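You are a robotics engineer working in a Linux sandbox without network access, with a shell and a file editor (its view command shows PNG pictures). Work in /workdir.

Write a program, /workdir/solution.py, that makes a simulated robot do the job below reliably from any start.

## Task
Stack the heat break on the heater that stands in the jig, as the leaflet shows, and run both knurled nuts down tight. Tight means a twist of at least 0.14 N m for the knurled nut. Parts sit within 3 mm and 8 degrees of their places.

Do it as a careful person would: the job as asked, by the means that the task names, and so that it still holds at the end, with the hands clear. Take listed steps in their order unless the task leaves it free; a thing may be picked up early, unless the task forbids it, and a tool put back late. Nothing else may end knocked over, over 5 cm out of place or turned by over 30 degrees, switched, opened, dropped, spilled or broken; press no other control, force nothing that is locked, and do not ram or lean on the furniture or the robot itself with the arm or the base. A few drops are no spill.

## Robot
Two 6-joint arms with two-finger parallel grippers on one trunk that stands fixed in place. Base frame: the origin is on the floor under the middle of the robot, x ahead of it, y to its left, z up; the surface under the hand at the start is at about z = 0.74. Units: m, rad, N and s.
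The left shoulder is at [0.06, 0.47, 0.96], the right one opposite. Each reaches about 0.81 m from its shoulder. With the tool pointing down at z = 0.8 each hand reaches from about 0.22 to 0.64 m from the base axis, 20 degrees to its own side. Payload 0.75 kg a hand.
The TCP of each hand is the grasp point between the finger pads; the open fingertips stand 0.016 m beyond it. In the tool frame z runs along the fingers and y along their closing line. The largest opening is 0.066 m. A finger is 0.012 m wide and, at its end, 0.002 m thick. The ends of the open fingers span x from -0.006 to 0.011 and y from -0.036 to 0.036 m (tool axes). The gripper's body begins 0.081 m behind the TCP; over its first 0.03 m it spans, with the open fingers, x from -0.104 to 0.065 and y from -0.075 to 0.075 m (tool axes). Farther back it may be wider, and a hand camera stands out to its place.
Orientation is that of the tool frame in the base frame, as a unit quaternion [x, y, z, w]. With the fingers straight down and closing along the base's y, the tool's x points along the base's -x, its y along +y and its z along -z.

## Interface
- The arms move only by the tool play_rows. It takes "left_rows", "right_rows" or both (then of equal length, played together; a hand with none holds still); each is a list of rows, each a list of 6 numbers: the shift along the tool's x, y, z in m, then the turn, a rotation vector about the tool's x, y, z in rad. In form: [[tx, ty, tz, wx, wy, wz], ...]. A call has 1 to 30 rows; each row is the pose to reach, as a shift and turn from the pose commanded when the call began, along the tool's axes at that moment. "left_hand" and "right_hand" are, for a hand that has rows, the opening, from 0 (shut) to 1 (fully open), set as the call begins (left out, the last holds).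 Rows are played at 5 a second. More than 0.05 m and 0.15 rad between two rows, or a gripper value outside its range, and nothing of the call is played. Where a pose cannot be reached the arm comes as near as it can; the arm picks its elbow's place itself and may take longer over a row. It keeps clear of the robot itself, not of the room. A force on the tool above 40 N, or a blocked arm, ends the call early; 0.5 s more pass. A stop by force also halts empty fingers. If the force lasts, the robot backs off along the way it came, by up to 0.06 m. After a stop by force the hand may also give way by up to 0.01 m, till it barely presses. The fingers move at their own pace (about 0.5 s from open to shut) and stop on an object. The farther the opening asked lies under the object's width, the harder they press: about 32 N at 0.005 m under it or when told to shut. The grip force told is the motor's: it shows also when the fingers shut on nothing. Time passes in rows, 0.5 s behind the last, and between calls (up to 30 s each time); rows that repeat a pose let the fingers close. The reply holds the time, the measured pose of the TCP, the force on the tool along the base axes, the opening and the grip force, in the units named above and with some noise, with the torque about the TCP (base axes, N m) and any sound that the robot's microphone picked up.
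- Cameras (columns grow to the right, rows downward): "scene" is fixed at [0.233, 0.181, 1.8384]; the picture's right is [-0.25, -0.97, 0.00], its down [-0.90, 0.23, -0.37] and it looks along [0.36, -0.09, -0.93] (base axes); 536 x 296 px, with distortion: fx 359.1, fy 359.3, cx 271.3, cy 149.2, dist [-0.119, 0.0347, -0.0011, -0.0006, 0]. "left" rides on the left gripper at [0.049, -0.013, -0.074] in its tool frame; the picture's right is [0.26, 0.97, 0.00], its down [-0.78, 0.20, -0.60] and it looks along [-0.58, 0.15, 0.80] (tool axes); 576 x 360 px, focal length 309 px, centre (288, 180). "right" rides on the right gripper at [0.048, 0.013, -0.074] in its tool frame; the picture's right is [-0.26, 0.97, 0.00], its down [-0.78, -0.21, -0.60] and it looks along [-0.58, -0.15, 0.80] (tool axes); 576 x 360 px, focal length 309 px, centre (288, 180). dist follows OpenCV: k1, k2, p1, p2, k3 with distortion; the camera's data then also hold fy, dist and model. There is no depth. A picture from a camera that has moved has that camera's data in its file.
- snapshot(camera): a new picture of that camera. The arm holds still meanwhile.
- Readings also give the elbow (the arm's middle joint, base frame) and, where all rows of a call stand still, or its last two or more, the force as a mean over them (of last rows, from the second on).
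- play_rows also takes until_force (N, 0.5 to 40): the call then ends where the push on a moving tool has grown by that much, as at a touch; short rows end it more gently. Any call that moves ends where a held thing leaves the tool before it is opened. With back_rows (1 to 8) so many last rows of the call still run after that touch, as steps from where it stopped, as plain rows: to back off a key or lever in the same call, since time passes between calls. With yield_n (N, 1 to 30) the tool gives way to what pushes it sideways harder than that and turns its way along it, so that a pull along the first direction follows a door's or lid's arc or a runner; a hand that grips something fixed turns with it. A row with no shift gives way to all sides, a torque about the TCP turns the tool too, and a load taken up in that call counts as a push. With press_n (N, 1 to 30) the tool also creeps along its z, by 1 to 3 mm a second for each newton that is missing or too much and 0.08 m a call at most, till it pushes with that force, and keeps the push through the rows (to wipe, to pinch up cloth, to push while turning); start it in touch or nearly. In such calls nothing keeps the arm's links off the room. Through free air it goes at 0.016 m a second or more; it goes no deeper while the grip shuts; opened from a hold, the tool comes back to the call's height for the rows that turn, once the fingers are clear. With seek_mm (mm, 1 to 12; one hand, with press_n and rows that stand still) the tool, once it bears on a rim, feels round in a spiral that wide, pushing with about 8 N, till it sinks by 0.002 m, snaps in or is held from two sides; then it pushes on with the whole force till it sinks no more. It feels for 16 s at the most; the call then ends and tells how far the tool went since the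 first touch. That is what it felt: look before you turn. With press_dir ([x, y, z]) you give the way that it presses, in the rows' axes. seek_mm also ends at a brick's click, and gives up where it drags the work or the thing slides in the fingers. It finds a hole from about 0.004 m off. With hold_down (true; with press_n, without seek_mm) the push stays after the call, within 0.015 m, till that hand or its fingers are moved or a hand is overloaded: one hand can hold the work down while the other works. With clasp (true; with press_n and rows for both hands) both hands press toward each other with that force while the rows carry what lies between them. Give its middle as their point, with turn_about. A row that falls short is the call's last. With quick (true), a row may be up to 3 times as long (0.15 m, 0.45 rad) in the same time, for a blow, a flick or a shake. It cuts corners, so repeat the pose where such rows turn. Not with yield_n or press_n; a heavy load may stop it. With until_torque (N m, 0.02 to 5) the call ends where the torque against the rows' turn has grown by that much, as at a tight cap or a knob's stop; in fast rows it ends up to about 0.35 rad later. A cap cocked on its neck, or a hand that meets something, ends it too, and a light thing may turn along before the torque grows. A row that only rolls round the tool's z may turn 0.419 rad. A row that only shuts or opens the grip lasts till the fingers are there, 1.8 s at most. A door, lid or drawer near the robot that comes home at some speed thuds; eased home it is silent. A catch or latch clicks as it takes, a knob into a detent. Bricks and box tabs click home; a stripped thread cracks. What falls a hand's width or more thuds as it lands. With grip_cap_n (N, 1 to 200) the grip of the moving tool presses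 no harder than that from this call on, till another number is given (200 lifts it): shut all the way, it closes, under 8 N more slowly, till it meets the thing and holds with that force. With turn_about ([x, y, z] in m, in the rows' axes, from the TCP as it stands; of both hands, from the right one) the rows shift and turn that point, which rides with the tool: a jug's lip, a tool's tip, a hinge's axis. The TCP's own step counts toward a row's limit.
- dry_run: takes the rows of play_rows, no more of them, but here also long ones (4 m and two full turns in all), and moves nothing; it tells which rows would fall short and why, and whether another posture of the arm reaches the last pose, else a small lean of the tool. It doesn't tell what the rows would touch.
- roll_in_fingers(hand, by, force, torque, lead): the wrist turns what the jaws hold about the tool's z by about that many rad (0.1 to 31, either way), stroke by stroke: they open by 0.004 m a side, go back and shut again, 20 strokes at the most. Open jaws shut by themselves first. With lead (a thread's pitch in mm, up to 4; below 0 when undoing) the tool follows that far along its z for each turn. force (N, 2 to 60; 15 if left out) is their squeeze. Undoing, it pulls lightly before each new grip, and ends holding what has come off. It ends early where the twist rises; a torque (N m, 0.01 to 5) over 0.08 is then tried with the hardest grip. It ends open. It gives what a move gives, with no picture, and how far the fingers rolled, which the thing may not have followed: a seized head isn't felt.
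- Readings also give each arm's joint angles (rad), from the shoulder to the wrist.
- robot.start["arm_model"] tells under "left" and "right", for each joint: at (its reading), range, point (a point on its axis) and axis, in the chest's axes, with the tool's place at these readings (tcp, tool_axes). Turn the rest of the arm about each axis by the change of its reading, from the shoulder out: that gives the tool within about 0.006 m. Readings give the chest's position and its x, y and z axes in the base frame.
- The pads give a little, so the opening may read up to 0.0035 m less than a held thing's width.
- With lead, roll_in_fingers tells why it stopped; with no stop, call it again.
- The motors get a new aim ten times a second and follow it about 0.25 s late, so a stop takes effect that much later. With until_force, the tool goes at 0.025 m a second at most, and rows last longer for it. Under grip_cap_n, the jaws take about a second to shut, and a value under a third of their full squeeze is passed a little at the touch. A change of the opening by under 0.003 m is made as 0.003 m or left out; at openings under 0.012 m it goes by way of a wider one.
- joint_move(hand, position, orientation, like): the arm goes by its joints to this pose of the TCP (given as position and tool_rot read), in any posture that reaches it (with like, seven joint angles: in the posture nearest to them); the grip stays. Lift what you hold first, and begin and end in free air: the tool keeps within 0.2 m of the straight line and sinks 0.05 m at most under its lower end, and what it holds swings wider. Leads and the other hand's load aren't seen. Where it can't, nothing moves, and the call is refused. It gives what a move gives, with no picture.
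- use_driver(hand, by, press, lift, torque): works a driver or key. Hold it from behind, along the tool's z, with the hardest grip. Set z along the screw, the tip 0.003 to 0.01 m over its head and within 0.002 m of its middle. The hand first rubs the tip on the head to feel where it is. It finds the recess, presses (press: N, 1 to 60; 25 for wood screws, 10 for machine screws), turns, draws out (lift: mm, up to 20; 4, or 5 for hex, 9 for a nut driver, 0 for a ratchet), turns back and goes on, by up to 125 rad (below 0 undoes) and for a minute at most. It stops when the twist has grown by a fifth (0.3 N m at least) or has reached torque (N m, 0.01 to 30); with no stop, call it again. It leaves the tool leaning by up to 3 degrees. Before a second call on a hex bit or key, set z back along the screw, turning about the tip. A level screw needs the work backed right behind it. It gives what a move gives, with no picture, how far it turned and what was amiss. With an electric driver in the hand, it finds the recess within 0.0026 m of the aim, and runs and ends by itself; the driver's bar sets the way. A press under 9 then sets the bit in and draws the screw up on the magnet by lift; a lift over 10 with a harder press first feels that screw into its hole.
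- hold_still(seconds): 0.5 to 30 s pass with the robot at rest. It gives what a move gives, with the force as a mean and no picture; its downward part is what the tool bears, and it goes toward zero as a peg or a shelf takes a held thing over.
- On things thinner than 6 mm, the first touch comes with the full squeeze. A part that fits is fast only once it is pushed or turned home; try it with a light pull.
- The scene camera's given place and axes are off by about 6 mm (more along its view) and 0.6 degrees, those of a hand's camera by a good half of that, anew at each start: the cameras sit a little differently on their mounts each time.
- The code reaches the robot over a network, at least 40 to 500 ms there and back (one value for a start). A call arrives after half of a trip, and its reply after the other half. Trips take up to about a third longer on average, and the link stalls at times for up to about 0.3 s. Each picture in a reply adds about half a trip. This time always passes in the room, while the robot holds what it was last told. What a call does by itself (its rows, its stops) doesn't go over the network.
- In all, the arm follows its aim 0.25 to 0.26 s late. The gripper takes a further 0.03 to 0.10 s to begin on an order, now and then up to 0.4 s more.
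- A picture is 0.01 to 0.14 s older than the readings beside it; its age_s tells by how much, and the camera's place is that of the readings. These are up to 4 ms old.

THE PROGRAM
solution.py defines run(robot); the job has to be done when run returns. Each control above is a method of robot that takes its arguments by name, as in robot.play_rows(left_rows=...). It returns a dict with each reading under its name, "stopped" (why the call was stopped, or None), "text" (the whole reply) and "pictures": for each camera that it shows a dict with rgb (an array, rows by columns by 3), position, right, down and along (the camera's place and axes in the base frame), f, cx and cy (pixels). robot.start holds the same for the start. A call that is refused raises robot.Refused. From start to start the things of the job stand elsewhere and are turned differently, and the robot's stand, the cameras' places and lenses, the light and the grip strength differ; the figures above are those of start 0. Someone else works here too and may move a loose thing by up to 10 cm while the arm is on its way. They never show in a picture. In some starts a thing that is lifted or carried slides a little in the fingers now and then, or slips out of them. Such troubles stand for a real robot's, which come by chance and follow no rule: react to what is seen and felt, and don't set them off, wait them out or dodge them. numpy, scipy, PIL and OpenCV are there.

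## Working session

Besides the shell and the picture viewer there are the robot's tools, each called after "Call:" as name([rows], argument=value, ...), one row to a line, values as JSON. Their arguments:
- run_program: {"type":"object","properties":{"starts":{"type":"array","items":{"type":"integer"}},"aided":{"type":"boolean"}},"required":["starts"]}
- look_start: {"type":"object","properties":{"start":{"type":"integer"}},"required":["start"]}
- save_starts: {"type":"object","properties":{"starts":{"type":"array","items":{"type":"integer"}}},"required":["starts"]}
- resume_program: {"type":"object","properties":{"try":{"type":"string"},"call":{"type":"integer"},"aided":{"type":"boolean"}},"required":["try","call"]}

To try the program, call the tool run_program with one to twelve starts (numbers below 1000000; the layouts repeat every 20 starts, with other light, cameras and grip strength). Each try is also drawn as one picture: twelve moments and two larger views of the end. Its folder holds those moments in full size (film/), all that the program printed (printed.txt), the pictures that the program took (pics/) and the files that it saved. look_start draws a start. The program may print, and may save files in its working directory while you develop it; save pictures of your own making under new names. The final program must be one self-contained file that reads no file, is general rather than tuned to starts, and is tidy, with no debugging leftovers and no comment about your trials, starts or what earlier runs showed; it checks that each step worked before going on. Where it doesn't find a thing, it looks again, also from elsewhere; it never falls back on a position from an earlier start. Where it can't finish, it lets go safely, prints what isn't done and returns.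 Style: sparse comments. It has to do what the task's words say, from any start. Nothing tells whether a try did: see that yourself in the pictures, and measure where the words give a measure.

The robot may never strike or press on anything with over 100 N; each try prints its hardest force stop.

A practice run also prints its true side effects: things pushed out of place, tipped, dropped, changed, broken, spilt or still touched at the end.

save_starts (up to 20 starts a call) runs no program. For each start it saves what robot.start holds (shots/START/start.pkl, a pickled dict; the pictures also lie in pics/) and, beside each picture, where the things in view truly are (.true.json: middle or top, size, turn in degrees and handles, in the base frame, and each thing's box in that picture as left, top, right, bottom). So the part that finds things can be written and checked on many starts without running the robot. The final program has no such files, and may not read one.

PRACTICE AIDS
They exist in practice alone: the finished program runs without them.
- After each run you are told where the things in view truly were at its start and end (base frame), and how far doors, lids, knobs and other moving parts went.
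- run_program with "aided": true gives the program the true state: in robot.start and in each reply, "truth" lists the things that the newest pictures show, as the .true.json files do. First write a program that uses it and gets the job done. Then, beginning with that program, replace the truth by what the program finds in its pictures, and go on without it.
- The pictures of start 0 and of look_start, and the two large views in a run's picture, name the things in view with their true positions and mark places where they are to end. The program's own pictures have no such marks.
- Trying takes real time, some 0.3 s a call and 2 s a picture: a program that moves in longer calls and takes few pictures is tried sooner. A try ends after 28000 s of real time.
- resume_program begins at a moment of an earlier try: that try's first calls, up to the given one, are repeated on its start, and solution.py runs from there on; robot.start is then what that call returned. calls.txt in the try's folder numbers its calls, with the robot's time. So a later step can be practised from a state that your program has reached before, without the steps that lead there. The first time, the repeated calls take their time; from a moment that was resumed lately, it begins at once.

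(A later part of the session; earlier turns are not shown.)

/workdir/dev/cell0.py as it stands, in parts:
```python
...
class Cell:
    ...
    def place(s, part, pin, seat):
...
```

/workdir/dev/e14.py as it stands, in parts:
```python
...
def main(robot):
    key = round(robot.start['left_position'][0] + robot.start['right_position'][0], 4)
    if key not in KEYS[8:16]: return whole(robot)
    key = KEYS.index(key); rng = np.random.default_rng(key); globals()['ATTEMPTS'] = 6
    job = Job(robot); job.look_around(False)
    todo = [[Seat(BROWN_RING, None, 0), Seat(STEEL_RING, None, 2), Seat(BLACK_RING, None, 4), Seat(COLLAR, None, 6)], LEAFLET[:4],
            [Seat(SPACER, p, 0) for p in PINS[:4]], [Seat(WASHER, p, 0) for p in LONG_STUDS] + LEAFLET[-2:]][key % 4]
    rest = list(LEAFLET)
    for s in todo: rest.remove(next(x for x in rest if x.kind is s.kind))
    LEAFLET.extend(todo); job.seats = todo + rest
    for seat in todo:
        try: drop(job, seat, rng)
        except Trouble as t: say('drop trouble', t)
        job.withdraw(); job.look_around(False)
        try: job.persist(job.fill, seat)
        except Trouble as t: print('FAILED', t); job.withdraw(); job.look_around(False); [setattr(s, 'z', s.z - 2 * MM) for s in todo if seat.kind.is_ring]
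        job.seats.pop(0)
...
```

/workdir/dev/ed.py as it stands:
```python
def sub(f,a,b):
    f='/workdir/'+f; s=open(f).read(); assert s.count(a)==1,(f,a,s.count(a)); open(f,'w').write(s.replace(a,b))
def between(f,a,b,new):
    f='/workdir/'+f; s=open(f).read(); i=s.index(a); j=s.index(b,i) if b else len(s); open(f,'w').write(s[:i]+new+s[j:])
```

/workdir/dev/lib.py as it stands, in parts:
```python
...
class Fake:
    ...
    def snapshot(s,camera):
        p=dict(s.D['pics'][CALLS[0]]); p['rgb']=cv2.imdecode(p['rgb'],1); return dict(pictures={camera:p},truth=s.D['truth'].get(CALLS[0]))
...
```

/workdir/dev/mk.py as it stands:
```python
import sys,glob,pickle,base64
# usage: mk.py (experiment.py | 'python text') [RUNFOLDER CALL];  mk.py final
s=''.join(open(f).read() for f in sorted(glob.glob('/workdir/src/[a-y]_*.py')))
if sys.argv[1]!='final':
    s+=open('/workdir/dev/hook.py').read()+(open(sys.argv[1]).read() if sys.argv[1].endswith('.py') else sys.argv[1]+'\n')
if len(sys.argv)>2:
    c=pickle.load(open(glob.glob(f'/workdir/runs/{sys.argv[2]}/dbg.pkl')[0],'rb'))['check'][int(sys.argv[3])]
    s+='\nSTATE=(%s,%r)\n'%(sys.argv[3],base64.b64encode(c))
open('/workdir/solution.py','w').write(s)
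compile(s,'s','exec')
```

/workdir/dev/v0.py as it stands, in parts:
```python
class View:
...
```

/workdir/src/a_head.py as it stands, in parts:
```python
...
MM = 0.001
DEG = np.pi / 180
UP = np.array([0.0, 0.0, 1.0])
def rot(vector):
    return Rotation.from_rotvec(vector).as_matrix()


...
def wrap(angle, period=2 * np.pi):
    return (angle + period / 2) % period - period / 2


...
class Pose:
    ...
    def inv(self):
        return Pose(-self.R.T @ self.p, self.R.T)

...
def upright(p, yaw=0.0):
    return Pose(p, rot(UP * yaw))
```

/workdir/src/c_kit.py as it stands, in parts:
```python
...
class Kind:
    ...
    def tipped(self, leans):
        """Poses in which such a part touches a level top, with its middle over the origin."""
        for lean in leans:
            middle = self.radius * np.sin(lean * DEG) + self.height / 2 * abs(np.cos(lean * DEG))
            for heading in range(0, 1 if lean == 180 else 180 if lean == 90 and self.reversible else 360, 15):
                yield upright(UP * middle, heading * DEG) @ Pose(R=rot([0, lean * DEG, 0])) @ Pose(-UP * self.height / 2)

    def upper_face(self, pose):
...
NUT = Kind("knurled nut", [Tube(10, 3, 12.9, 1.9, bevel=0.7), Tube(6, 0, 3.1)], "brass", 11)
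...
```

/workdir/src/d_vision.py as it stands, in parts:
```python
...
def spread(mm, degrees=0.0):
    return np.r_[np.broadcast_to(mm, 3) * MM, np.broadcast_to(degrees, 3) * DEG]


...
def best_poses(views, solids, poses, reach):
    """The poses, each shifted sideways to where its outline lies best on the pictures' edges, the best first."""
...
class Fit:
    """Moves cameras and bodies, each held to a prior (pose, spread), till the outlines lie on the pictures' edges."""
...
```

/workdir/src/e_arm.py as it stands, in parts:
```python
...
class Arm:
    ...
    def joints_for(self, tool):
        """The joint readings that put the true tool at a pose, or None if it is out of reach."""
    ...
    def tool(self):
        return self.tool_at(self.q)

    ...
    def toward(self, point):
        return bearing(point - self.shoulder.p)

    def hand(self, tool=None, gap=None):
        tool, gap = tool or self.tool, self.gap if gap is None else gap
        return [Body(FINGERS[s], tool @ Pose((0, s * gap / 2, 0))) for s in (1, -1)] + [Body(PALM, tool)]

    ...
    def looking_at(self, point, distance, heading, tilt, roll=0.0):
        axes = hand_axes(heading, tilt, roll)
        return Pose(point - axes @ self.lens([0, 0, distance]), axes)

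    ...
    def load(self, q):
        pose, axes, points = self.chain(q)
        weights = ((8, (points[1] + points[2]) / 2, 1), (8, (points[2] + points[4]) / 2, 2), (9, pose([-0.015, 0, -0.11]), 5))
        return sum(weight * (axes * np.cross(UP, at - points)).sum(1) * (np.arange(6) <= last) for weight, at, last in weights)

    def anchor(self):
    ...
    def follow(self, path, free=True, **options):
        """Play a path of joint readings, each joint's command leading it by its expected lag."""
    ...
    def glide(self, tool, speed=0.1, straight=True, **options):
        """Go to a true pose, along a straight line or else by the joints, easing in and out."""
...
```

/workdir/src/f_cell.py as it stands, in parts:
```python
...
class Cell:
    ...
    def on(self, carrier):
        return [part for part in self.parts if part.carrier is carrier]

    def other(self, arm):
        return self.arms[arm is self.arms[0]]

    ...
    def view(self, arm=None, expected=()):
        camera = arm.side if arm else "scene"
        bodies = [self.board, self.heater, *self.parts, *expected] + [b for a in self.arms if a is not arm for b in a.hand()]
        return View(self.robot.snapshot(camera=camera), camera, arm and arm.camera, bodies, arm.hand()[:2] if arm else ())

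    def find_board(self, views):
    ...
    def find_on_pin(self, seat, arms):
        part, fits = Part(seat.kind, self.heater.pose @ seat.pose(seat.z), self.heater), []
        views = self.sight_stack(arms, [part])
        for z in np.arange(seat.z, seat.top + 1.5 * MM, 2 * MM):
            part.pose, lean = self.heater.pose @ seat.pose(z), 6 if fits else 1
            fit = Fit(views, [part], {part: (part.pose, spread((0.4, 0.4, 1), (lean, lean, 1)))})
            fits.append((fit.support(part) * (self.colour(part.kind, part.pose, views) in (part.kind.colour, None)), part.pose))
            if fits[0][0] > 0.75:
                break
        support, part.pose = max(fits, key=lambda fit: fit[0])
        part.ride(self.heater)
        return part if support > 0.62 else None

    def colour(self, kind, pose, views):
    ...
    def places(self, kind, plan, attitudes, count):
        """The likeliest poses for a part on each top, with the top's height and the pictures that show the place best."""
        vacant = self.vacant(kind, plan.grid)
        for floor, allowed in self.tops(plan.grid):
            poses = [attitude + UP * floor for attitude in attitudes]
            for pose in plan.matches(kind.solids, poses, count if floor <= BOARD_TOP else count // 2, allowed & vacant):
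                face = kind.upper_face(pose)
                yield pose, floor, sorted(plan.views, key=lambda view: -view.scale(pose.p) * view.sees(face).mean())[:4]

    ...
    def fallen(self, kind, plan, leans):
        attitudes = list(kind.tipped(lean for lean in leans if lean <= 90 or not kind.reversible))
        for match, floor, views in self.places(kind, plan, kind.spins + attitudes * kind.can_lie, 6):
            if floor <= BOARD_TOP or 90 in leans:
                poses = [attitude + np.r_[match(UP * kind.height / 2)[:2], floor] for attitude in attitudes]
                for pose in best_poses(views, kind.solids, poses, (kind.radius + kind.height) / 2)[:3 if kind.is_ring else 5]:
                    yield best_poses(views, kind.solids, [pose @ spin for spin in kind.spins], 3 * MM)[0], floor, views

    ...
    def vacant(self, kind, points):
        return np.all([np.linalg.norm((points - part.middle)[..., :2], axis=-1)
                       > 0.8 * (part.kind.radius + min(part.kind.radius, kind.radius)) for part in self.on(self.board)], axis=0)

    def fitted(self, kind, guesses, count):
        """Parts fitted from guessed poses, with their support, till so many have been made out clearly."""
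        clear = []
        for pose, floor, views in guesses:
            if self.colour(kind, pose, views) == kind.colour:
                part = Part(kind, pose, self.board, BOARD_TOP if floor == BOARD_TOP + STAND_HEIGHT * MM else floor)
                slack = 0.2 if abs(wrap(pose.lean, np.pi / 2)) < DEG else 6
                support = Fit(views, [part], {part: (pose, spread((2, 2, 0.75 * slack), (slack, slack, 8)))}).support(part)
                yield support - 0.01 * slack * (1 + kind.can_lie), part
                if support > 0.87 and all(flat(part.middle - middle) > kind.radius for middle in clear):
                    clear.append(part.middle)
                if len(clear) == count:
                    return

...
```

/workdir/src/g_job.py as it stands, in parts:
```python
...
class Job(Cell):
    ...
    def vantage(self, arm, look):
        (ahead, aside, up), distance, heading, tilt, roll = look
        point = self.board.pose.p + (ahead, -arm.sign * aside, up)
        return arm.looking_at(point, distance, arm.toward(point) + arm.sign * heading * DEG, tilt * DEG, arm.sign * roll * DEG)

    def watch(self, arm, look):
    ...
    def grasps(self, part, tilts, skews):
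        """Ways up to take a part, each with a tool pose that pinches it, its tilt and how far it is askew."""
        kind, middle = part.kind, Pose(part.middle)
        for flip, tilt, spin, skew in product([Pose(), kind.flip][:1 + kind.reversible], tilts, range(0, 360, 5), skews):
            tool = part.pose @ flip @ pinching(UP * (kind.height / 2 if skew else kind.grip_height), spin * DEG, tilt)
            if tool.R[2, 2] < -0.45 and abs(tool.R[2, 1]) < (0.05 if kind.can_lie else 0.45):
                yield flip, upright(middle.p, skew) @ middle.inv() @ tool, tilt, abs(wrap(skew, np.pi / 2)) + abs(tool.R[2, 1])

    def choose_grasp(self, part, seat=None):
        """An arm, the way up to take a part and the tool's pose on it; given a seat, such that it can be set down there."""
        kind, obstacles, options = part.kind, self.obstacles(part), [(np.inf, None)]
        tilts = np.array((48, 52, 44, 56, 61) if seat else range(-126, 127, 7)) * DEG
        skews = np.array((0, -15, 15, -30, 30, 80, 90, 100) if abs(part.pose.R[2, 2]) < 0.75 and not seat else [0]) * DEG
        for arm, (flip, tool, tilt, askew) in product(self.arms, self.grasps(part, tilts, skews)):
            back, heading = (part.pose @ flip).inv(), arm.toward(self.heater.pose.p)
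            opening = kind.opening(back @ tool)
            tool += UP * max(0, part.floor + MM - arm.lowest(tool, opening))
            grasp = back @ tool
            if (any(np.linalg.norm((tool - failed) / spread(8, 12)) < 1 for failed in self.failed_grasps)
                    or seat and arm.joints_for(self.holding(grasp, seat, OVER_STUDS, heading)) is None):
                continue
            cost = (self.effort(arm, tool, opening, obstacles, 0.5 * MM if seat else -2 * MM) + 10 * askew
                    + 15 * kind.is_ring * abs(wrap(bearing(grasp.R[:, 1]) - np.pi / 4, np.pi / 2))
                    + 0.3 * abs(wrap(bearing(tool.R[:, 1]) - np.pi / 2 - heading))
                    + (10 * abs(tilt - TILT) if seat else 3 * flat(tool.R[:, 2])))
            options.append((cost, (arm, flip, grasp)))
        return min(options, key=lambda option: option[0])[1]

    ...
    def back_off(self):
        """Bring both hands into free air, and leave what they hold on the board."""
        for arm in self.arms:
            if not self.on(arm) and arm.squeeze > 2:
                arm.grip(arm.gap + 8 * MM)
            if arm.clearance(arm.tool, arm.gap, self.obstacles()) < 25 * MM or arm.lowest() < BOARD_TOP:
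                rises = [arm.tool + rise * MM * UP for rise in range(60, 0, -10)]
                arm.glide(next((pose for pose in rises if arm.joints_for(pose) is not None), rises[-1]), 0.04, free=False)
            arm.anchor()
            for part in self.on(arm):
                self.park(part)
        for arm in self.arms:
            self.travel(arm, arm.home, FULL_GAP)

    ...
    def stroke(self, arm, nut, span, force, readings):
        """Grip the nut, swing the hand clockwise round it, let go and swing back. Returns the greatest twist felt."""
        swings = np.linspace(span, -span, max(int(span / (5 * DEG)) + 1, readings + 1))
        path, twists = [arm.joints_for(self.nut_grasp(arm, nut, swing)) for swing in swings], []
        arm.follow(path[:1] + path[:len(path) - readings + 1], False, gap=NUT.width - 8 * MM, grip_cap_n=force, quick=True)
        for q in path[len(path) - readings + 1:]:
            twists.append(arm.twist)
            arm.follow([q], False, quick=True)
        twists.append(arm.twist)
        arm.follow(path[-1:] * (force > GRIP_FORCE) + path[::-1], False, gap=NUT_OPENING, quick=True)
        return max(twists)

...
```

```bash
cd /workdir; python3 dev/kinsim.py 0 0 > /tmp/k_before.txt; cat > /tmp/e.py <<'EOF'
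import sys; sys.path.insert(0,'/workdir/dev')
from ed import *
sub('src/c_kit.py','''            for heading in range(0, 1 if lean == 180 else 180 if lean == 90 and self.reversible else 360, 15):
                yield upright(UP * middle, heading * DEG) @ Pose(R=rot([0, lean * DEG, 0])) @ Pose(-UP * self.height / 2)
''','''            leaning = Pose(R=rot([0, lean * DEG, 0])) @ Pose(-UP * self.height / 2)
            for heading in range(0, 1 if lean == 180 else 180 if lean == 90 and self.reversible else 360, 15):
                yield upright(UP * middle, heading * DEG) @ leaning
''')
sub('src/e_arm.py','''        weights = ((8, (points[1] + points[2]) / 2, 1), (8, (points[2] + points[4]) / 2, 2), (9, pose([-0.015, 0, -0.11]), 5))
        return sum(weight * (axes * np.cross(UP, at - points)).sum(1) * (np.arange(6) <= last) for weight, at, last in weights)
''','''        middles = (points[1] + points[2]) / 2, (points[2] + points[4]) / 2, pose([-0.015, 0, -0.11])
        return sum(weight * (axes * np.cross(UP, middle - points)).sum(1) * (np.arange(6) <= last_joint)
                   for middle, weight, last_joint in zip(middles, (8, 8, 9), (1, 2, 5)))
''')
sub('src/f_cell.py','''        camera = arm.side if arm else "scene"
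        bodies = [self.board, self.heater, *self.parts, *expected] + [b for a in self.arms if a is not arm for b in a.hand()]
        return View(self.robot.snapshot(camera=camera), camera, arm and arm.camera, bodies, arm.hand()[:2] if arm else ())
''','''        camera, pose, fingers = (arm.side, arm.camera, arm.hand()[:2]) if arm else ("scene", None, ())
        hands = [body for other in self.arms if other is not arm for body in other.hand()]
        bodies = [self.board, self.heater, *self.parts, *expected, *hands]
        return View(self.robot.snapshot(camera=camera), camera, pose, bodies, fingers)
''')
sub('src/f_cell.py','''            fits.append((fit.support(part) * (self.colour(part.kind, part.pose, views) in (part.kind.colour, None)), part.pose))
''','''            right_colour = self.colour(part.kind, part.pose, views) in (part.kind.colour, None)
            fits.append((fit.support(part) * right_colour, part.pose))
''')
sub('src/f_cell.py',"with the top's height and the pictures that show the place best.","with the top's height and the best pictures of the place.")
sub('src/f_cell.py','''                for pose in best_poses(views, kind.solids, poses, (kind.radius + kind.height) / 2)[:3 if kind.is_ring else 5]:
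''','''                poses = best_poses(views, kind.solids, poses, (kind.radius + kind.height) / 2)
                for pose in poses[:3 if kind.is_ring else 5]:
''')
sub('src/f_cell.py','''min(part.kind.radius, kind.radius)) for part in self.on(self.board)], axis=0)''','''min(part.kind.radius, kind.radius))
                       for part in self.on(self.board)], axis=0)''')
sub('src/f_cell.py','''                support = Fit(views, [part], {part: (pose, spread((2, 2, 0.75 * slack), (slack, slack, 8)))}).support(part)
''','''                prior = pose, spread((2, 2, 0.75 * slack), (slack, slack, 8))
                support = Fit(views, [part], {part: prior}).support(part)
''')
sub('src/g_job.py','''        return arm.looking_at(point, distance, arm.toward(point) + arm.sign * heading * DEG, tilt * DEG, arm.sign * roll * DEG)
''','''        heading = arm.toward(point) + arm.sign * heading * DEG
        return arm.looking_at(point, distance, heading, tilt * DEG, arm.sign * roll * DEG)
''')
sub('src/g_job.py','''        for flip, tilt, spin, skew in product([Pose(), kind.flip][:1 + kind.reversible], tilts, range(0, 360, 5), skews):
''','''        flips = [Pose(), kind.flip] if kind.reversible else [Pose()]
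        for flip, tilt, spin, skew in product(flips, tilts, range(0, 360, 5), skews):
''')
sub('src/g_job.py','''                yield flip, upright(middle.p, skew) @ middle.inv() @ tool, tilt, abs(wrap(skew, np.pi / 2)) + abs(tool.R[2, 1])
''','''                askew = abs(wrap(skew, np.pi / 2)) + abs(tool.R[2, 1])
                yield flip, upright(middle.p, skew) @ middle.inv() @ tool, tilt, askew
''')
sub('src/g_job.py',"and the tool's pose on it; given a seat, such that it can be set down there.","and the tool's pose on it, fit to reach the seat if one is given.")
sub('src/g_job.py','''        skews = np.array((0, -15, 15, -30, 30, 80, 90, 100) if abs(part.pose.R[2, 2]) < 0.75 and not seat else [0]) * DEG
''','''        lies = abs(part.pose.R[2, 2]) < 0.75
        skews = np.array((0, -15, 15, -30, 30, 80, 90, 100) if lies and not seat else [0]) * DEG
''')
sub('src/g_job.py','''                arm.glide(next((pose for pose in rises if arm.joints_for(pose) is not None), rises[-1]), 0.04, free=False)
''','''                highest = next((pose for pose in rises if arm.joints_for(pose) is not None), rises[-1])
                arm.glide(highest, 0.04, free=False)
''')
sub('src/g_job.py','''        arm.follow(path[:1] + path[:len(path) - readings + 1], False, gap=NUT.width - 8 * MM, grip_cap_n=force, quick=True)
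        for q in path[len(path) - readings + 1:]:
''','''        pause = len(path) - readings + 1
        arm.follow(path[:1] + path[:pause], False, gap=NUT.width - 8 * MM, grip_cap_n=force, quick=True)
        for q in path[pause:]:
''')
sub('dev/e14.py','KEYS[8:16]','KEYS[6:18]')
EOF
python3 /tmp/e.py; awk 'length>120{print FILENAME": "FNR": "$0}' src/*.py; python3 dev/kinsim.py 0 0 > /tmp/k_after.txt; diff <(sed 's/real.*//' /tmp/k_before.txt) <(sed 's/real.*//' /tmp/k_after.txt) && echo same; tail -4 /tmp/k_after.txt; python3 dev/mk.py dev/e14.py
```

```text
same
STEP 246 tighten 14 knurled nut t 709.20 real 25
  247 travel left 250
STEP 294 tighten 14 knurled nut t 831.20 real 25
STEP 340 tighten 14 knurled nut t 944.00 real 26
```

Call:
run_program(starts=[8,9,10,11,14,15,16,17], aided=true)

```text
start 8: the program ran to its end; ended at 1673 s after 594 calls; force stops 0; side effects: none; picture: runs/025_start8/film.png
truly, at the start (base frame, m): brown fibre ring middle [0.619, 0.122, 0.763], turned -90.0 degrees; steel backing ring middle [0.619, 0.212, 0.763], turned -90.0 degrees; black fibre ring middle [0.619, -0.138, 0.763], turned -90.0 degrees; thick black collar middle [0.619, -0.228, 0.756], turned -90.0 degrees; wide washer middle [0.529, -0.128, 0.763], turned -90.0 degrees; knurled nut middle [0.529, -0.193, 0.756], turned -90.0 degrees; knurled nut middle [0.474, -0.193, 0.756], turned -90.0 degrees; small die middle [0.439, 0.769, 0.754], turned -90.0 degrees; bolt tub middle [0.524, 0.694, 0.755], turned -90.0 degrees; medium die middle [0.524, 0.769, 0.755], turned -90.0 degrees; upright heater middle [0.554, -0.008, 0.85], turned -90.0 degrees; large die middle [0.614, 0.769, 0.756], turned -90.0 degrees; heat break kit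 board middle [0.544, -0.008, 0.798], turned -90.0 degrees
truly, at the end (base frame, m): brown fibre ring middle [0.553, -0.008, 0.903], turned -90.0 degrees; steel backing ring middle [0.554, -0.007, 0.905], turned 91.0 degrees; black fibre ring middle [0.661, -0.058, 0.751], turned -120.0 degrees; thick black collar middle [0.554, -0.007, 0.912], turned -89.0 degrees; ceramic spacer middle [0.529, 0.112, 0.757], turned -90.0 degrees; ceramic spacer middle [0.529, 0.162, 0.757], turned -90.0 degrees; ceramic spacer middle [0.474, 0.112, 0.757], turned -90.0 degrees; ceramic spacer middle [0.474, 0.162, 0.757], turned -90.0 degrees; red terminal sleeve middle [0.529, 0.217, 0.762], turned -90.0 degrees; red terminal sleeve middle [0.474, 0.217, 0.762], turned -90.0 degrees; knurled nut middle [0.529, -0.193, 0.756], turned -90.0 degrees; knurled nut middle [0.474, -0.193, 0.756], turned -90.0 degrees; upright heater middle [0.554, -0.008, 0.85], turned -89.0 degrees; heat break kit board middle [0.544, -0.008, 0.798], turned -90.0 degrees; heat break kit leaflet middle [0.821, 0.243, 0.873], turned -90.0 degrees
Trying again: the left hand does not get to its place.
Trying again: the steel backing ring has to be set down and taken anew.
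Trying again: the black fibre ring is not where it was.
Trying again: the black fibre ring lies where no hand can take it.
Trying again: the black fibre ring lies where no hand can take it.
Trying again: the black fibre ring lies where no hand can take it.
Trying again: the black fibre ring lies where no hand can take it.
FAILED the black fibre ring lies where no hand can take it

start 9: the program ran to its end; ended at 1411 s after 506 calls; force stops 0; side effects: none; picture: runs/025_start9/film.png
truly, at the start (base frame, m): brown fibre ring middle [0.619, 0.122, 0.763], turned -90.0 degrees; steel backing ring middle [0.619, 0.212, 0.763], turned -90.0 degrees; black fibre ring middle [0.619, -0.138, 0.763], turned -90.0 degrees; thick black collar middle [0.619, -0.228, 0.756], turned -90.0 degrees; ceramic spacer middle [0.529, 0.112, 0.757], turned -90.0 degrees; ceramic spacer middle [0.529, 0.162, 0.757], turned -90.0 degrees; ceramic spacer middle [0.474, 0.112, 0.757], turned -90.0 degrees; ceramic spacer middle [0.474, 0.162, 0.757], turned -90.0 degrees; red terminal sleeve middle [0.529, 0.217, 0.762], turned -90.0 degrees; wide washer middle [0.529, -0.128, 0.763], turned -90.0 degrees; red terminal sleeve middle [0.474, 0.217, 0.762], turned -90.0 degrees; wide washer middle [0.474, -0.128, 0.763], turned -90.0 degrees; knurled nut middle [0.529, -0.193, 0.756], turned -90.0 degrees; knurled nut middle [0.474, -0.193, 0.756], turned -90.0 degrees; upright heater middle [0.554, -0.008, 0.85], turned -90.0 degrees; heat break kit board middle [0.544, -0.008, 0.798], turned -90.0 degrees
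truly, at the end (base frame, m): brown fibre ring middle [0.627, 0.039, 0.751], turned -89.0 degrees; steel backing ring middle [0.619, 0.212, 0.763], turned -90.0 degrees; black fibre ring middle [0.619, -0.138, 0.763], turned -90.0 degrees; thick black collar middle [0.619, -0.228, 0.756], turned -90.0 degrees; ceramic spacer middle [0.529, 0.112, 0.757], turned -90.0 degrees; ceramic spacer middle [0.492, 0.107, 0.756], turned 158.0 degrees; ceramic spacer middle [0.472, 0.123, 0.757], turned -61.0 degrees; ceramic spacer middle [0.553, -0.03, 0.909], turned 111.0 degrees; red terminal sleeve middle [0.546, -0.007, 0.914], turned -60.0 degrees; red terminal sleeve middle [0.561, -0.007, 0.914], turned 47.0 degrees; knurled nut middle [0.529, -0.193, 0.756], turned -90.0 degrees; knurled nut middle [0.474, -0.193, 0.756], turned -90.0 degrees; upright heater middle [0.554, -0.007, 0.85], turned -90.0 degrees; heat break kit board middle [0.544, -0.008, 0.798], turned -90.0 degrees; heat break kit leaflet middle [0.832, 0.23, 0.873], turned -91.0 degrees
Trying again: the brown fibre ring lies where no hand can take it.
Trying again: the brown fibre ring lies where no hand can take it.
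Trying again: the brown fibre ring lies where no hand can take it.
Trying again: the brown fibre ring lies where no hand can take it.
Trying again: the brown fibre ring lies where no hand can take it.
FAILED the brown fibre ring lies where no hand can take it

start 10: the program ran to its end; ended at 917 s after 366 calls; force stops 1, the hardest at 40 N; side effects: none; picture: runs/025_start10/film.png
truly, at the start (base frame, m): brown fibre ring middle [0.619, 0.122, 0.763], turned -90.0 degrees; steel backing ring middle [0.619, 0.212, 0.763], turned -90.0 degrees; black fibre ring middle [0.619, -0.138, 0.763], turned -90.0 degrees; thick black collar middle [0.619, -0.228, 0.756], turned -90.0 degrees; ceramic spacer middle [0.529, 0.112, 0.757], turned -90.0 degrees; ceramic spacer middle [0.529, 0.162, 0.757], turned -90.0 degrees; ceramic spacer middle [0.474, 0.112, 0.757], turned -90.0 degrees; ceramic spacer middle [0.474, 0.162, 0.757], turned -90.0 degrees; red terminal sleeve middle [0.529, 0.217, 0.762], turned -90.0 degrees; wide washer middle [0.529, -0.128, 0.763], turned -90.0 degrees; red terminal sleeve middle [0.474, 0.217, 0.762], turned -90.0 degrees; wide washer middle [0.474, -0.128, 0.763], turned -90.0 degrees; knurled nut middle [0.529, -0.193, 0.756], turned -90.0 degrees; knurled nut middle [0.474, -0.193, 0.756], turned -90.0 degrees; upright heater middle [0.554, -0.008, 0.85], turned -90.0 degrees; heat break kit board middle [0.544, -0.008, 0.798], turned -90.0 degrees
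truly, at the end (base frame, m): brown fibre ring middle [0.619, 0.122, 0.763], turned -90.0 degrees; steel backing ring middle [0.619, 0.212, 0.763], turned -90.0 degrees; thick black collar middle [0.619, -0.228, 0.756], turned -90.0 degrees; ceramic spacer middle [0.532, -0.008, 0.909], turned -116.0 degrees; ceramic spacer middle [0.577, -0.009, 0.909], turned -22.0 degrees; ceramic spacer middle [0.554, 0.014, 0.909], turned 25.0 degrees; ceramic spacer middle [0.554, -0.031, 0.909], turned -61.0 degrees; red terminal sleeve middle [0.529, 0.217, 0.762], turned -90.0 degrees; wide washer middle [0.529, -0.128, 0.763], turned -90.0 degrees; red terminal sleeve middle [0.474, 0.217, 0.762], turned -90.0 degrees; wide washer middle [0.474, -0.128, 0.763], turned -90.0 degrees; knurled nut middle [0.529, -0.193, 0.756], turned -90.0 degrees; knurled nut middle [0.474, -0.193, 0.756], turned -90.0 degrees; upright heater middle [0.554, -0.009, 0.85], turned -90.0 degrees; heat break kit board middle [0.544, -0.008, 0.798], turned -90.0 degrees; heat break kit leaflet middle [0.823, 0.226, 0.873], turned -89.0 degrees
Trying again: the left arm stopped: stopped in row 6 (left hand): the force on the tool passed its limit at 40 N (the readings are from after the stop); the commanded pose is now the measured one.

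start 11: the program ran to its end; ended at 1863 s after 659 calls; force stops 0; side effects: none; picture: runs/025_start11/film.png
truly, at the start (base frame, m): brown fibre ring middle [0.619, 0.122, 0.763], turned -90.0 degrees; steel backing ring middle [0.619, 0.212, 0.763], turned -90.0 degrees; black fibre ring middle [0.619, -0.138, 0.763], turned -90.0 degrees; thick black collar middle [0.619, -0.228, 0.756], turned -90.0 degrees; ceramic spacer middle [0.529, 0.112, 0.757], turned -90.0 degrees; ceramic spacer middle [0.529, 0.162, 0.757], turned -90.0 degrees; ceramic spacer middle [0.474, 0.112, 0.757], turned -90.0 degrees; ceramic spacer middle [0.474, 0.162, 0.757], turned -90.0 degrees; red terminal sleeve middle [0.529, 0.217, 0.762], turned -90.0 degrees; wide washer middle [0.529, -0.128, 0.763], turned -90.0 degrees; red terminal sleeve middle [0.474, 0.217, 0.762], turned -90.0 degrees; wide washer middle [0.474, -0.128, 0.763], turned -90.0 degrees; knurled nut middle [0.529, -0.193, 0.756], turned -90.0 degrees; knurled nut middle [0.474, -0.193, 0.756], turned -90.0 degrees; upright heater middle [0.554, -0.008, 0.85], turned -90.0 degrees; heat break kit board middle [0.544, -0.008, 0.798], turned -90.0 degrees
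truly, at the end (base frame, m): brown fibre ring middle [0.619, 0.122, 0.763], turned -90.0 degrees; steel backing ring middle [0.619, 0.212, 0.763], turned -90.0 degrees; black fibre ring middle [0.619, -0.138, 0.763], turned -90.0 degrees; thick black collar middle [0.619, -0.228, 0.756], turned -90.0 degrees; ceramic spacer middle [0.529, 0.112, 0.757], turned -90.0 degrees; ceramic spacer middle [0.529, 0.162, 0.757], turned -90.0 degrees; ceramic spacer middle [0.474, 0.112, 0.757], turned -90.0 degrees; ceramic spacer middle [0.474, 0.162, 0.757], turned -90.0 degrees; wide washer middle [0.554, 0.014, 0.903], turned -173.0 degrees; knurled nut middle [0.554, -0.03, 0.946], turned -96.0 degrees; knurled nut middle [0.554, 0.015, 0.946], turned -115.0 degrees; upright heater middle [0.554, -0.008, 0.85], turned -90.0 degrees; heat break kit board middle [0.544, -0.008, 0.798], turned -90.0 degrees; heat break kit leaflet middle [0.826, 0.241, 0.873], turned -91.0 degrees
Trying again: the fingers missed the washer.
Trying again: the fingers missed the washer.
Trying again: the left arm cannot reach [0.38 0.22 0.76].
Trying again: the washer is not where it was.
Trying again: the washer is not where it was.
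FAILED the washer is not where it was
Trying again: the knurled nut has to be set down and taken anew.
Trying again: the knurled nut has to be set down and taken anew.

start 14: the program ran to its end; ended at 1369 s after 530 calls; force stops 0; side effects: none; picture: runs/025_start14/film.png
truly, at the start (base frame, m): brown fibre ring middle [0.619, 0.122, 0.763], turned -90.0 degrees; steel backing ring middle [0.619, 0.212, 0.763], turned -90.0 degrees; black fibre ring middle [0.619, -0.138, 0.763], turned -90.0 degrees; thick black collar middle [0.619, -0.228, 0.756], turned -90.0 degrees; ceramic spacer middle [0.474, 0.112, 0.757], turned -90.0 degrees; red terminal sleeve middle [0.529, 0.217, 0.762], turned -90.0 degrees; red terminal sleeve middle [0.474, 0.217, 0.762], turned -90.0 degrees; knurled nut middle [0.529, -0.193, 0.756], turned -90.0 degrees; knurled nut middle [0.474, -0.193, 0.756], turned -90.0 degrees; small die middle [0.439, 0.769, 0.754], turned -90.0 degrees; bolt tub middle [0.524, 0.694, 0.755], turned -90.0 degrees; medium die middle [0.524, 0.769, 0.755], turned -90.0 degrees; upright heater middle [0.554, -0.008, 0.85], turned -90.0 degrees; large die middle [0.614, 0.769, 0.756], turned -90.0 degrees; heat break kit board middle [0.544, -0.008, 0.798], turned -90.0 degrees
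truly, at the end (base frame, m): brown fibre ring middle [0.609, 0.114, 0.763], turned -70.0 degrees; steel backing ring middle [0.619, 0.212, 0.763], turned -90.0 degrees; black fibre ring middle [0.619, -0.138, 0.763], turned -90.0 degrees; thick black collar middle [0.619, -0.228, 0.756], turned -90.0 degrees; ceramic spacer middle [0.679, 0.07, 0.756], turned 111.0 degrees; red terminal sleeve middle [0.529, 0.217, 0.762], turned -90.0 degrees; wide washer middle [0.529, -0.128, 0.763], turned -90.0 degrees; red terminal sleeve middle [0.474, 0.217, 0.762], turned -90.0 degrees; wide washer middle [0.474, -0.128, 0.763], turned -90.0 degrees; knurled nut middle [0.529, -0.193, 0.756], turned -90.0 degrees; knurled nut middle [0.474, -0.193, 0.756], turned -90.0 degrees; upright heater middle [0.554, -0.008, 0.85], turned -90.0 degrees; heat break kit board middle [0.544, -0.008, 0.798], turned -90.0 degrees
Trying again: the left hand does not get to its place.
Trying again: the ceramic spacer is not where it was.
Trying again: the ceramic spacer lies where no hand can take it.
Trying again: the ceramic spacer lies where no hand can take it.
Trying again: the ceramic spacer lies where no hand can take it.
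Trying again: the ceramic spacer is not where it was.
FAILED the ceramic spacer lies where no hand can take it

start 15: the program ran to its end; ended at 949 s after 420 calls; force stops 0; side effects: none; picture: runs/025_start15/film.png
truly, at the start (base frame, m): brown fibre ring middle [0.619, 0.122, 0.763], turned -90.0 degrees; steel backing ring middle [0.619, 0.212, 0.763], turned -90.0 degrees; black fibre ring middle [0.619, -0.138, 0.763], turned -90.0 degrees; thick black collar middle [0.619, -0.228, 0.756], turned -90.0 degrees; ceramic spacer middle [0.529, 0.112, 0.757], turned -90.0 degrees; ceramic spacer middle [0.529, 0.162, 0.757], turned -90.0 degrees; ceramic spacer middle [0.474, 0.112, 0.757], turned -90.0 degrees; ceramic spacer middle [0.474, 0.162, 0.757], turned -90.0 degrees; red terminal sleeve middle [0.529, 0.217, 0.762], turned -90.0 degrees; wide washer middle [0.529, -0.128, 0.763], turned -90.0 degrees; red terminal sleeve middle [0.474, 0.217, 0.762], turned -90.0 degrees; wide washer middle [0.474, -0.128, 0.763], turned -90.0 degrees; knurled nut middle [0.529, -0.193, 0.756], turned -90.0 degrees; knurled nut middle [0.474, -0.193, 0.756], turned -90.0 degrees; upright heater middle [0.554, -0.008, 0.85], turned -90.0 degrees; heat break kit board middle [0.544, -0.008, 0.798], turned -90.0 degrees
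truly, at the end (base frame, m): steel backing ring middle [0.622, 0.217, 0.763], turned -90.0 degrees; black fibre ring middle [0.623, -0.133, 0.763], turned -90.0 degrees; thick black collar middle [0.624, -0.223, 0.756], turned -90.0 degrees; ceramic spacer middle [0.532, 0.117, 0.757], turned -90.0 degrees; ceramic spacer middle [0.532, 0.167, 0.757], turned -90.0 degrees; ceramic spacer middle [0.477, 0.117, 0.757], turned -90.0 degrees; ceramic spacer middle [0.477, 0.167, 0.757], turned -90.0 degrees; red terminal sleeve middle [0.532, 0.222, 0.762], turned -90.0 degrees; wide washer middle [0.558, 0.02, 0.903], turned -80.0 degrees; red terminal sleeve middle [0.477, 0.222, 0.762], turned -90.0 degrees; wide washer middle [0.558, -0.025, 0.903], turned 64.0 degrees; knurled nut middle [0.558, -0.025, 0.946], turned -99.0 degrees; knurled nut middle [0.558, 0.02, 0.946], turned 47.0 degrees; upright heater middle [0.558, -0.003, 0.85], turned -90.0 degrees; heat break kit board middle [0.548, -0.003, 0.798], turned -90.0 degrees; heat break kit leaflet middle [0.829, 0.249, 0.873], turned -88.0 degrees
Trying again: the washer is not where it was.
Trying again: the fingers missed the washer.
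Trying again: the fingers missed the washer.

start 16: the program ran to its end; ended at 1603 s after 565 calls; force stops 0; side effects: none; picture: runs/025_start16/film.png
truly, at the start (base frame, m): brown fibre ring middle [0.619, 0.122, 0.763], turned -90.0 degrees; steel backing ring middle [0.619, 0.212, 0.763], turned -90.0 degrees; black fibre ring middle [0.619, -0.138, 0.763], turned -90.0 degrees; thick black collar middle [0.619, -0.228, 0.756], turned -90.0 degrees; ceramic spacer middle [0.474, 0.112, 0.757], turned -90.0 degrees; ceramic spacer middle [0.474, 0.162, 0.757], turned -90.0 degrees; wide washer middle [0.529, -0.128, 0.763], turned -90.0 degrees; wide washer middle [0.474, -0.128, 0.763], turned -90.0 degrees; knurled nut middle [0.529, -0.193, 0.756], turned -90.0 degrees; knurled nut middle [0.474, -0.193, 0.756], turned -90.0 degrees; small die middle [0.439, 0.769, 0.754], turned -90.0 degrees; bolt tub middle [0.524, 0.694, 0.755], turned -90.0 degrees; medium die middle [0.524, 0.769, 0.755], turned -90.0 degrees; large die middle [0.614, 0.769, 0.756], turned -90.0 degrees; upright heater middle [0.554, -0.008, 0.85], turned -90.0 degrees
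truly, at the end (base frame, m): brown fibre ring middle [0.553, -0.009, 0.903], turned 1.0 degrees; steel backing ring middle [0.554, -0.008, 0.905], turned -90.0 degrees; black fibre ring middle [0.553, -0.008, 0.907], turned -89.0 degrees; thick black collar middle [0.554, -0.008, 0.914], turned -89.0 degrees; ceramic spacer middle [0.529, 0.112, 0.757], turned -90.0 degrees; ceramic spacer middle [0.529, 0.162, 0.757], turned -90.0 degrees; ceramic spacer middle [0.474, 0.112, 0.757], turned -90.0 degrees; ceramic spacer middle [0.474, 0.162, 0.757], turned -90.0 degrees; red terminal sleeve middle [0.529, 0.217, 0.762], turned -90.0 degrees; red terminal sleeve middle [0.474, 0.217, 0.762], turned -90.0 degrees; knurled nut middle [0.529, -0.193, 0.756], turned -90.0 degrees; upright heater middle [0.554, -0.008, 0.85], turned -89.0 degrees; heat break kit board middle [0.544, -0.008, 0.798], turned -90.0 degrees; heat break kit leaflet middle [0.825, 0.26, 0.873], turned -90.0 degrees
Trying again: the fingers missed the brown fibre ring.
Trying again: the fingers missed the brown fibre ring.
Trying again: the fingers missed the brown fibre ring.
Trying again: the brown fibre ring lies where no hand can take it.
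Trying again: the fingers missed the brown fibre ring.
Trying again: the fingers missed the steel backing ring.

start 17: the program ran to its end; ended at 818 s after 349 calls; force stops 0; side effects: none; picture: runs/025_start17/film.png
truly, at the start (base frame, m): brown fibre ring middle [0.619, 0.122, 0.763], turned -90.0 degrees; steel backing ring middle [0.619, 0.212, 0.763], turned -90.0 degrees; black fibre ring middle [0.619, -0.138, 0.763], turned -90.0 degrees; thick black collar middle [0.619, -0.228, 0.756], turned -90.0 degrees; ceramic spacer middle [0.529, 0.112, 0.757], turned -90.0 degrees; ceramic spacer middle [0.529, 0.162, 0.757], turned -90.0 degrees; ceramic spacer middle [0.474, 0.112, 0.757], turned -90.0 degrees; ceramic spacer middle [0.474, 0.162, 0.757], turned -90.0 degrees; red terminal sleeve middle [0.529, 0.217, 0.762], turned -90.0 degrees; red terminal sleeve middle [0.474, 0.217, 0.762], turned -90.0 degrees; wide washer middle [0.474, -0.128, 0.763], turned -90.0 degrees; knurled nut middle [0.529, -0.193, 0.756], turned -90.0 degrees; knurled nut middle [0.474, -0.193, 0.756], turned -90.0 degrees; upright heater middle [0.554, -0.008, 0.85], turned -90.0 degrees; heat break kit board middle [0.544, -0.008, 0.798], turned -90.0 degrees
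truly, at the end (base frame, m): brown fibre ring middle [0.554, -0.009, 0.903], turned -90.0 degrees; steel backing ring middle [0.619, 0.212, 0.763], turned -90.0 degrees; thick black collar middle [0.619, -0.228, 0.756], turned -90.0 degrees; ceramic spacer middle [0.529, 0.112, 0.757], turned -90.0 degrees; ceramic spacer middle [0.529, 0.162, 0.757], turned -90.0 degrees; ceramic spacer middle [0.554, -0.031, 0.911], turned -38.0 degrees; ceramic spacer middle [0.479, -0.023, 0.756], turned 173.0 degrees; red terminal sleeve middle [0.547, -0.009, 0.914], turned -86.0 degrees; wide washer middle [0.529, -0.128, 0.763], turned -90.0 degrees; red terminal sleeve middle [0.561, -0.009, 0.914], turned 180.0 degrees; wide washer middle [0.474, -0.128, 0.763], turned -90.0 degrees; knurled nut middle [0.529, -0.193, 0.756], turned -90.0 degrees; knurled nut middle [0.474, -0.193, 0.756], turned -90.0 degrees; upright heater middle [0.554, -0.009, 0.85], turned -90.0 degrees; heat break kit board middle [0.544, -0.008, 0.798], turned -90.0 degrees; heat break kit leaflet middle [0.823, 0.281, 0.873], turned -90.0 degrees
Trying again: the brown fibre ring slipped out of the fingers.
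```

```bash
cd /workdir; ls -la runs/025_start*/dbg.pkl; for s in 8 9 10 11 14; do echo == $s; grep -n "dropped\|PRINT\|choose_grasp\|pick gap\|after grip" runs/025_start$s/out.txt | cut -d: -f2- | cut -c1-110 | tr '\n' ';' | sed 's/  */ /g; s/Trying again: //g; s/choose_grasp/cg/g' | cut -c1-2300; echo; done
```

```text
-rw-r--r-- 1 agent agent 35712259 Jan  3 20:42 runs/025_start10/dbg.pkl
-rw-r--r-- 1 agent agent 64816100 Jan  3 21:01 runs/025_start11/dbg.pkl
-rw-r--r-- 1 agent agent 55257568 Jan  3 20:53 runs/025_start14/dbg.pkl
-rw-r--r-- 1 agent agent 36941716 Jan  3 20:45 runs/025_start15/dbg.pkl
-rw-r--r-- 1 agent agent 53416799 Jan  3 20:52 runs/025_start16/dbg.pkl
-rw-r--r-- 1 agent agent 33854889 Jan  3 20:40 runs/025_start17/dbg.pkl
-rw-r--r-- 1 agent agent 59561541 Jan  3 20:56 runs/025_start8/dbg.pkl
-rw-r--r-- 1 agent agent 51603818 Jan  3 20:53 runs/025_start9/dbg.pkl
== 8
 44 cg left tilt 48.00 head -44.40; 44 pick gap 53.00;dropped brown fibre ring [63.67 98.44 76.44]; 80 cg left tilt 52.00 head -52.72; 80 pick gap 54.50; 114 cg left tilt 44.00 head -44.51; 114 pick gap 56.20;dropped steel backing ring [ 35.08 54.28 156.63]; 146 cg left tilt 28.00 head -48.70; 146 pick gap 65.50;PRINT 156 the left hand does not get to its place.; 179 cg left tilt 35.00 head -82.56; after grip low 1.67; 179 pick gap 55.20;PRINT 192 the steel backing ring has to be set down and taken anew.; 193 cg left tilt 48.00 head -29.82; 243 cg left tilt 48.00 head -29.15; after grip low 0.41; 243 pick gap 55.40; 278 cg right tilt 48.00 head 45.72; 278 pick gap 53.00;dropped black fibre ring [ 64.65 -101.84 75.16]; 313 cg right tilt 52.00 head 50.89; 313 pick gap 66.00;PRINT 317 the black fibre ring is not where it was.;PRINT 339 the black fibre ring lies where no hand can take it.;PRINT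 382 the black fibre ring lies where no hand can take it.;PRINT 425 the black fibre ring lies where no hand can take it.;PRINT 468 the black fibre ring lies where no hand can take it.;PRINT 511 FAILED the black fibre ring lies where no hand can take it; 532 cg right tilt 48.00 head 45.72; after grip low 2.46; 532 pick gap 56.20;dropped black collar [ 43.43 -87.46 118.53]; 567 cg right tilt 44.00 head 86.48; 567 pick gap 55.90;

== 9
 48 cg left tilt 48.00 head -44.21; 48 pick gap 8.50;dropped red sleeve [-10.53 29.14 167.7 ]; 86 cg left tilt 52.00 head 3.50; after grip low 2.33; 86 pick gap 8.30; 122 cg left tilt 48.00 head -44.14; 122 pick gap 8.50;dropped red sleeve [-18.75 163.96 63.4 ]; 155 cg left tilt 61.00 head -128.33; after grip low 2.31; 155 pick gap 8.30; 192 cg left tilt 48.00 head -44.79; 192 pick gap 53.10;dropped brown fibre ring [ 50.1 68.57 110.68];PRINT 224 the brown fibre ring lies where no hand can take it.;PRINT 245 the brown fibre ring lies where no hand can take it.;PRINT 288 the brown fibre ring lies where no hand can take it.;PRINT 331 the brown fibre ring lies where no hand can take it.;PRINT 374 the brown fibre ring lies where no hand can take it.;PRINT 417 FAILED the brown fibre ring lies where no hand can take it; 438 cg left tilt 48.00 head -44.72; 438 pick gap 11.60;dropped ceramic spacer [-74.65 -4.8 121.19]; 475 cg right tilt 52.00 head -35.83; after grip low 1.96; 475 pick gap 11.10;

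== 10
 45 cg left tilt 48.00 head -18.67; 45 pick gap 11.00;dropped ceramic spacer [ 28.84 62.1 155.01]; 80 cg left tilt 61.00 head -32.97; 80 pick gap 11.00; 113 cg left tilt 48.00 head -59.97; 113 pick gap 11.00;dropped ceramic spacer [-69.57 108.52 48.39]; 145 cg left tilt 48.00 head 1.52; 145 pick gap 25.80;PRINT 152 the left arm stopped: stopped in row 6 (left hand): the force on the tool passed its l; 177 cg left tilt 61.00 head 1.38; after grip low 2.21; 177 pick gap 11.00; 234 cg left tilt 48.00 head 9.86; 234 pick gap 11.40;dropped ceramic spacer [ 16.44 81.44 109.34]; 267 cg left tilt 52.00 head -22.42; after grip low 2.04; 267 pick gap 11.00; 307 cg left tilt 48.00 head -15.56; 307 pick gap 11.00;dropped ceramic spacer [-15.65 120.28 40.79]; 338 cg left tilt 48.00 head -15.50; 338 pick gap 11.00;

== 11
 44 cg right tilt 48.00 head 59.98; 44 pick gap 14.20;dropped washer [ -71.34 -122.41 50.24]; 77 cg left tilt 48.00 head -159.72; after grip low 0.35; 77 pick gap 0.00;PRINT 92 the fingers missed the washer.; 117 cg left tilt 48.00 head 34.75; after grip low 0.35; 117 pick gap 0.00;PRINT 132 the fingers missed the washer.; 177 cg left tilt 48.00 head -7.19; 177 pick gap 29.90;PRINT 188 the left arm cannot reach [0.38 0.22 0.76].; 234 cg left tilt 48.00 head -139.96; 234 pick gap 65.80;PRINT 239 the washer is not where it was.; 284 cg left tilt 48.00 head -162.07; 284 pick gap 65.80;PRINT 289 the washer is not where it was.; 334 cg left tilt 48.00 head 1.58; 334 pick gap 65.80;PRINT 338 FAILED the washer is not where it was; 360 cg right tilt 48.00 head 54.98; 360 pick gap 14.20;dropped washer [-30.82 -50.23 87.51]; 395 cg right tilt 48.00 head 23.80; after grip low 0.93; 395 pick gap 13.90; 434 cg right tilt 48.00 head 43.68; 434 pick gap 19.10;dropped knurled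 nut [-56.04 -45.28 110.79]; 467 cg right tilt 126.00 head 29.95; after grip low 0.97; 467 pick gap 19.10;PRINT 476 the knurled nut has to be set down and taken anew.; 478 cg right tilt 48.00 head 0.19; 504 cg right tilt 48.00 head -0.20; 504 pick gap 18.00;PRINT 514 the knurled nut has to be set down and taken anew.; 516 cg right tilt 48.00 head 50.17; 566 cg right tilt 48.00 head 50.52; 566 pick gap 18.00; 594 cg right tilt 48.00 head 51.63; 594 pick gap 19.10;dropped knurled nut [ -17.1 -185.02 38.93]; 625 cg right tilt 48.00 head 47.10; 625 pick gap 19.10;

== 14
 45 cg left tilt 48.00 head -20.00; 45 pick gap 11.00;dropped ceramic spacer [ 30.18 81.17 144.37]; 82 cg left tilt 48.00 head -60.02; 82 pick gap 11.00; 114 cg left tilt 48.00 head 9.98; 114 pick gap 11.30;dropped ceramic spacer [-12.72 149.4 53.74]; 145 cg left tilt 44.00 head -94.86; 145 pick gap 11.60; 180 cg left tilt 48.00 head -14.94; 180 pick gap 11.60;dropped ceramic spacer [ 40.44 98.48 115.62]; 212 cg left tilt 35.00 head -40.00; 212 pick gap 25.80;PRINT 222 the left hand does not get to its place.; 245 cg left tilt 52.00 head -20.02; 245 pick gap 11.60; 300 cg left tilt 77.17 head -82.41; 300 pick gap 27.00;PRINT 310 the ceramic spacer is not where it was.;PRINT 332 the ceramic spacer lies where no hand can take it.;PRINT 375 the ceramic spacer lies where no hand can take it.;PRINT 418 the ceramic spacer lies where no hand can take it.; 461 cg right tilt 106.36 head 80.13; 461 pick gap 66.10;PRINT 464 the ceramic spacer is not where it was.;PRINT 509 FAILED the ceramic spacer lies where no hand can take it;
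```

```bash
cd /workdir; sed -n '/dropped black fibre/,/PRINT 339/p' runs/025_start8/out.txt | sed -E "s/\('(washer|red|ceramic|knurled)', [^)]*\),? ?//g" | cut -c1-200; python3 - <<'EOF'
import glob,re,ast
H={'red':[(-70,225),(-15,225)],'brown':[(75,130)],'ceramic':[(-70,170),(-70,120),(-15,170),(-15,120)],'steel':[(75,220)],'black':[(75,-130),(75,-220)],'washer':[(-70,-120),(-15,-120)],'knurled':[(-70,-185),(-15,-185)]}
for f in sorted(glob.glob('/workdir/runs/019*/out.txt')+glob.glob('/workdir/runs/021*/out.txt')+glob.glob('/workdir/runs/023_start3*/out.txt')+glob.glob('/workdir/runs/024*/out.txt')):
    p=False
    for l in open(f):
        if l.startswith('STEP'): st=l.split()[3]
        if l.startswith('PRINT') and 'not where it was' in l and 'heater' not in l: p=True
        elif p and 'take_stock' in l:
            p=False; P=ast.literal_eval(l[l.index("[('"):]) if "[('" in l else []
            print(f[14:-8],st,[x for x in P if min(abs(x[1]-a)+abs(x[2]-b) for a,b in H[x[0]])>5])
EOF
cat dev/cover.py
```

```text
dropped black fibre ring [ 64.65 -101.84 75.16]
  313 take_stock found 12 of 12 [('black', 75, -220, 6, 0), ('black', 63, -100, 11, 20)]
STEP 313 fill 2 black fibre ring t 887.10 real 1062
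  313 choose_grasp right tilt 52.00 head 50.89
  316 sight_part 0.19 d [ 0.4 1.5 1.1 -0. 0. 9. ] T 53.1 49.0 -10.7 y-120.0 t0
  313 pick gap 66.00
PRINT 317 Trying again: the black fibre ring is not where it was.
  339 take_stock found 12 of 12 [('black', 117, -50, 1, 0), ('black', 75, -220, 6, 0), ]
STEP 339 fill 2 black fibre ring t 969.40 real 1132
PRINT 339 Trying again: the black fibre ring lies where no hand can take it.
019_start11 4 [('ceramic', -134, 132, 7, 0)]
019_start2 3 [('ceramic', -23, 229, 7, 0), ('washer', -64, -118, 1, 0)]
019_start3 4 [('ceramic', -18, 97, 7, 0)]
019_start3 10 [('washer', -83, -118, 1, 0)]
019_start4 6 [('ceramic', -81, 98, 7, 0)]
019_start5 4 [('ceramic', -86, 55, 7, 0)]
021_start20 4 [('ceramic', -144, 107, 7, 0)]
021_start28 5 [('ceramic', 26, 101, 7, 0)]
023_start38 3 [('ceramic', -41, 116, 7, 0)]
024_start40 6 [('ceramic', 42, 159, 7, 0)]
024_start41 12 [('knurled', -120, -152, 7, 0)]
024_start43 4 [('ceramic', -16, 150, 7, 0)]
024_start44 3 [('ceramic', -33, 130, 7, 0)]
024_start47 6 [('ceramic', 29, 180, 7, 0)]
024_start51 5 [('ceramic', -67, 193, 7, 0)]
exec(open('/workdir/dev/lib.py').read())
D=dbg('021_start26'); ks=[k for k in D['check'] if not isinstance(k,tuple)]
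job=at_call(D,ks[1]); rng=np.random.default_rng(0)
for kind,way in eval(sys.argv[1]):
    seat=next(s for s in LEAFLET if s.kind is kind); bad=[];n=0;t=time.time(); job.seats=[seat]; hops=[]
    job=at_call(D,ks[LEAFLET.index(seat)+1]); job.seats=[seat]; job.failed_grasps=[]; job.board.solids=BOARD
    while n<int(sys.argv[2]):
        at=np.r_[rng.uniform(-90,90),rng.uniform(-150,150),0]*MM; yaw=rng.uniform(0,360)
        p=Part(kind,job.board.pose@upright(at,yaw*DEG)@next(kind.tipped([way]))@kind.spins[rng.integers(len(kind.spins))],job.board)
        c=p.cloud(); c[:,2]=np.maximum(c[:,2],.752)
        if min(b.distance(c) for b in [job.board]+job.parts)<0.5*MM or p.distance(job.obstacles()[job.obstacles()[:,2]>.7505]*[1,1,0]+[0,0,.751])<0: continue
        n+=1
        try:
            if job.choose_grasp(p,seat): hops.append(0); continue
            w=job.choose_grasp(p)
            if not w: raise Trouble('x')
            p.carrier,p.offset=w[0],w[2].inv(); t1=time.time(); T=job.choose_parking(p); hops.append('%d/%ds'%((T@p.offset).lean/DEG,time.time()-t1))
        except Trouble as e: bad.append((*(at[:2]/MM).round().astype(int).tolist(),round(yaw),str(e)[:1]))
    print(kind.name,way,len(bad),'of',n,bad,*hops,'time',round((time.time()-t)/n,1))
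```

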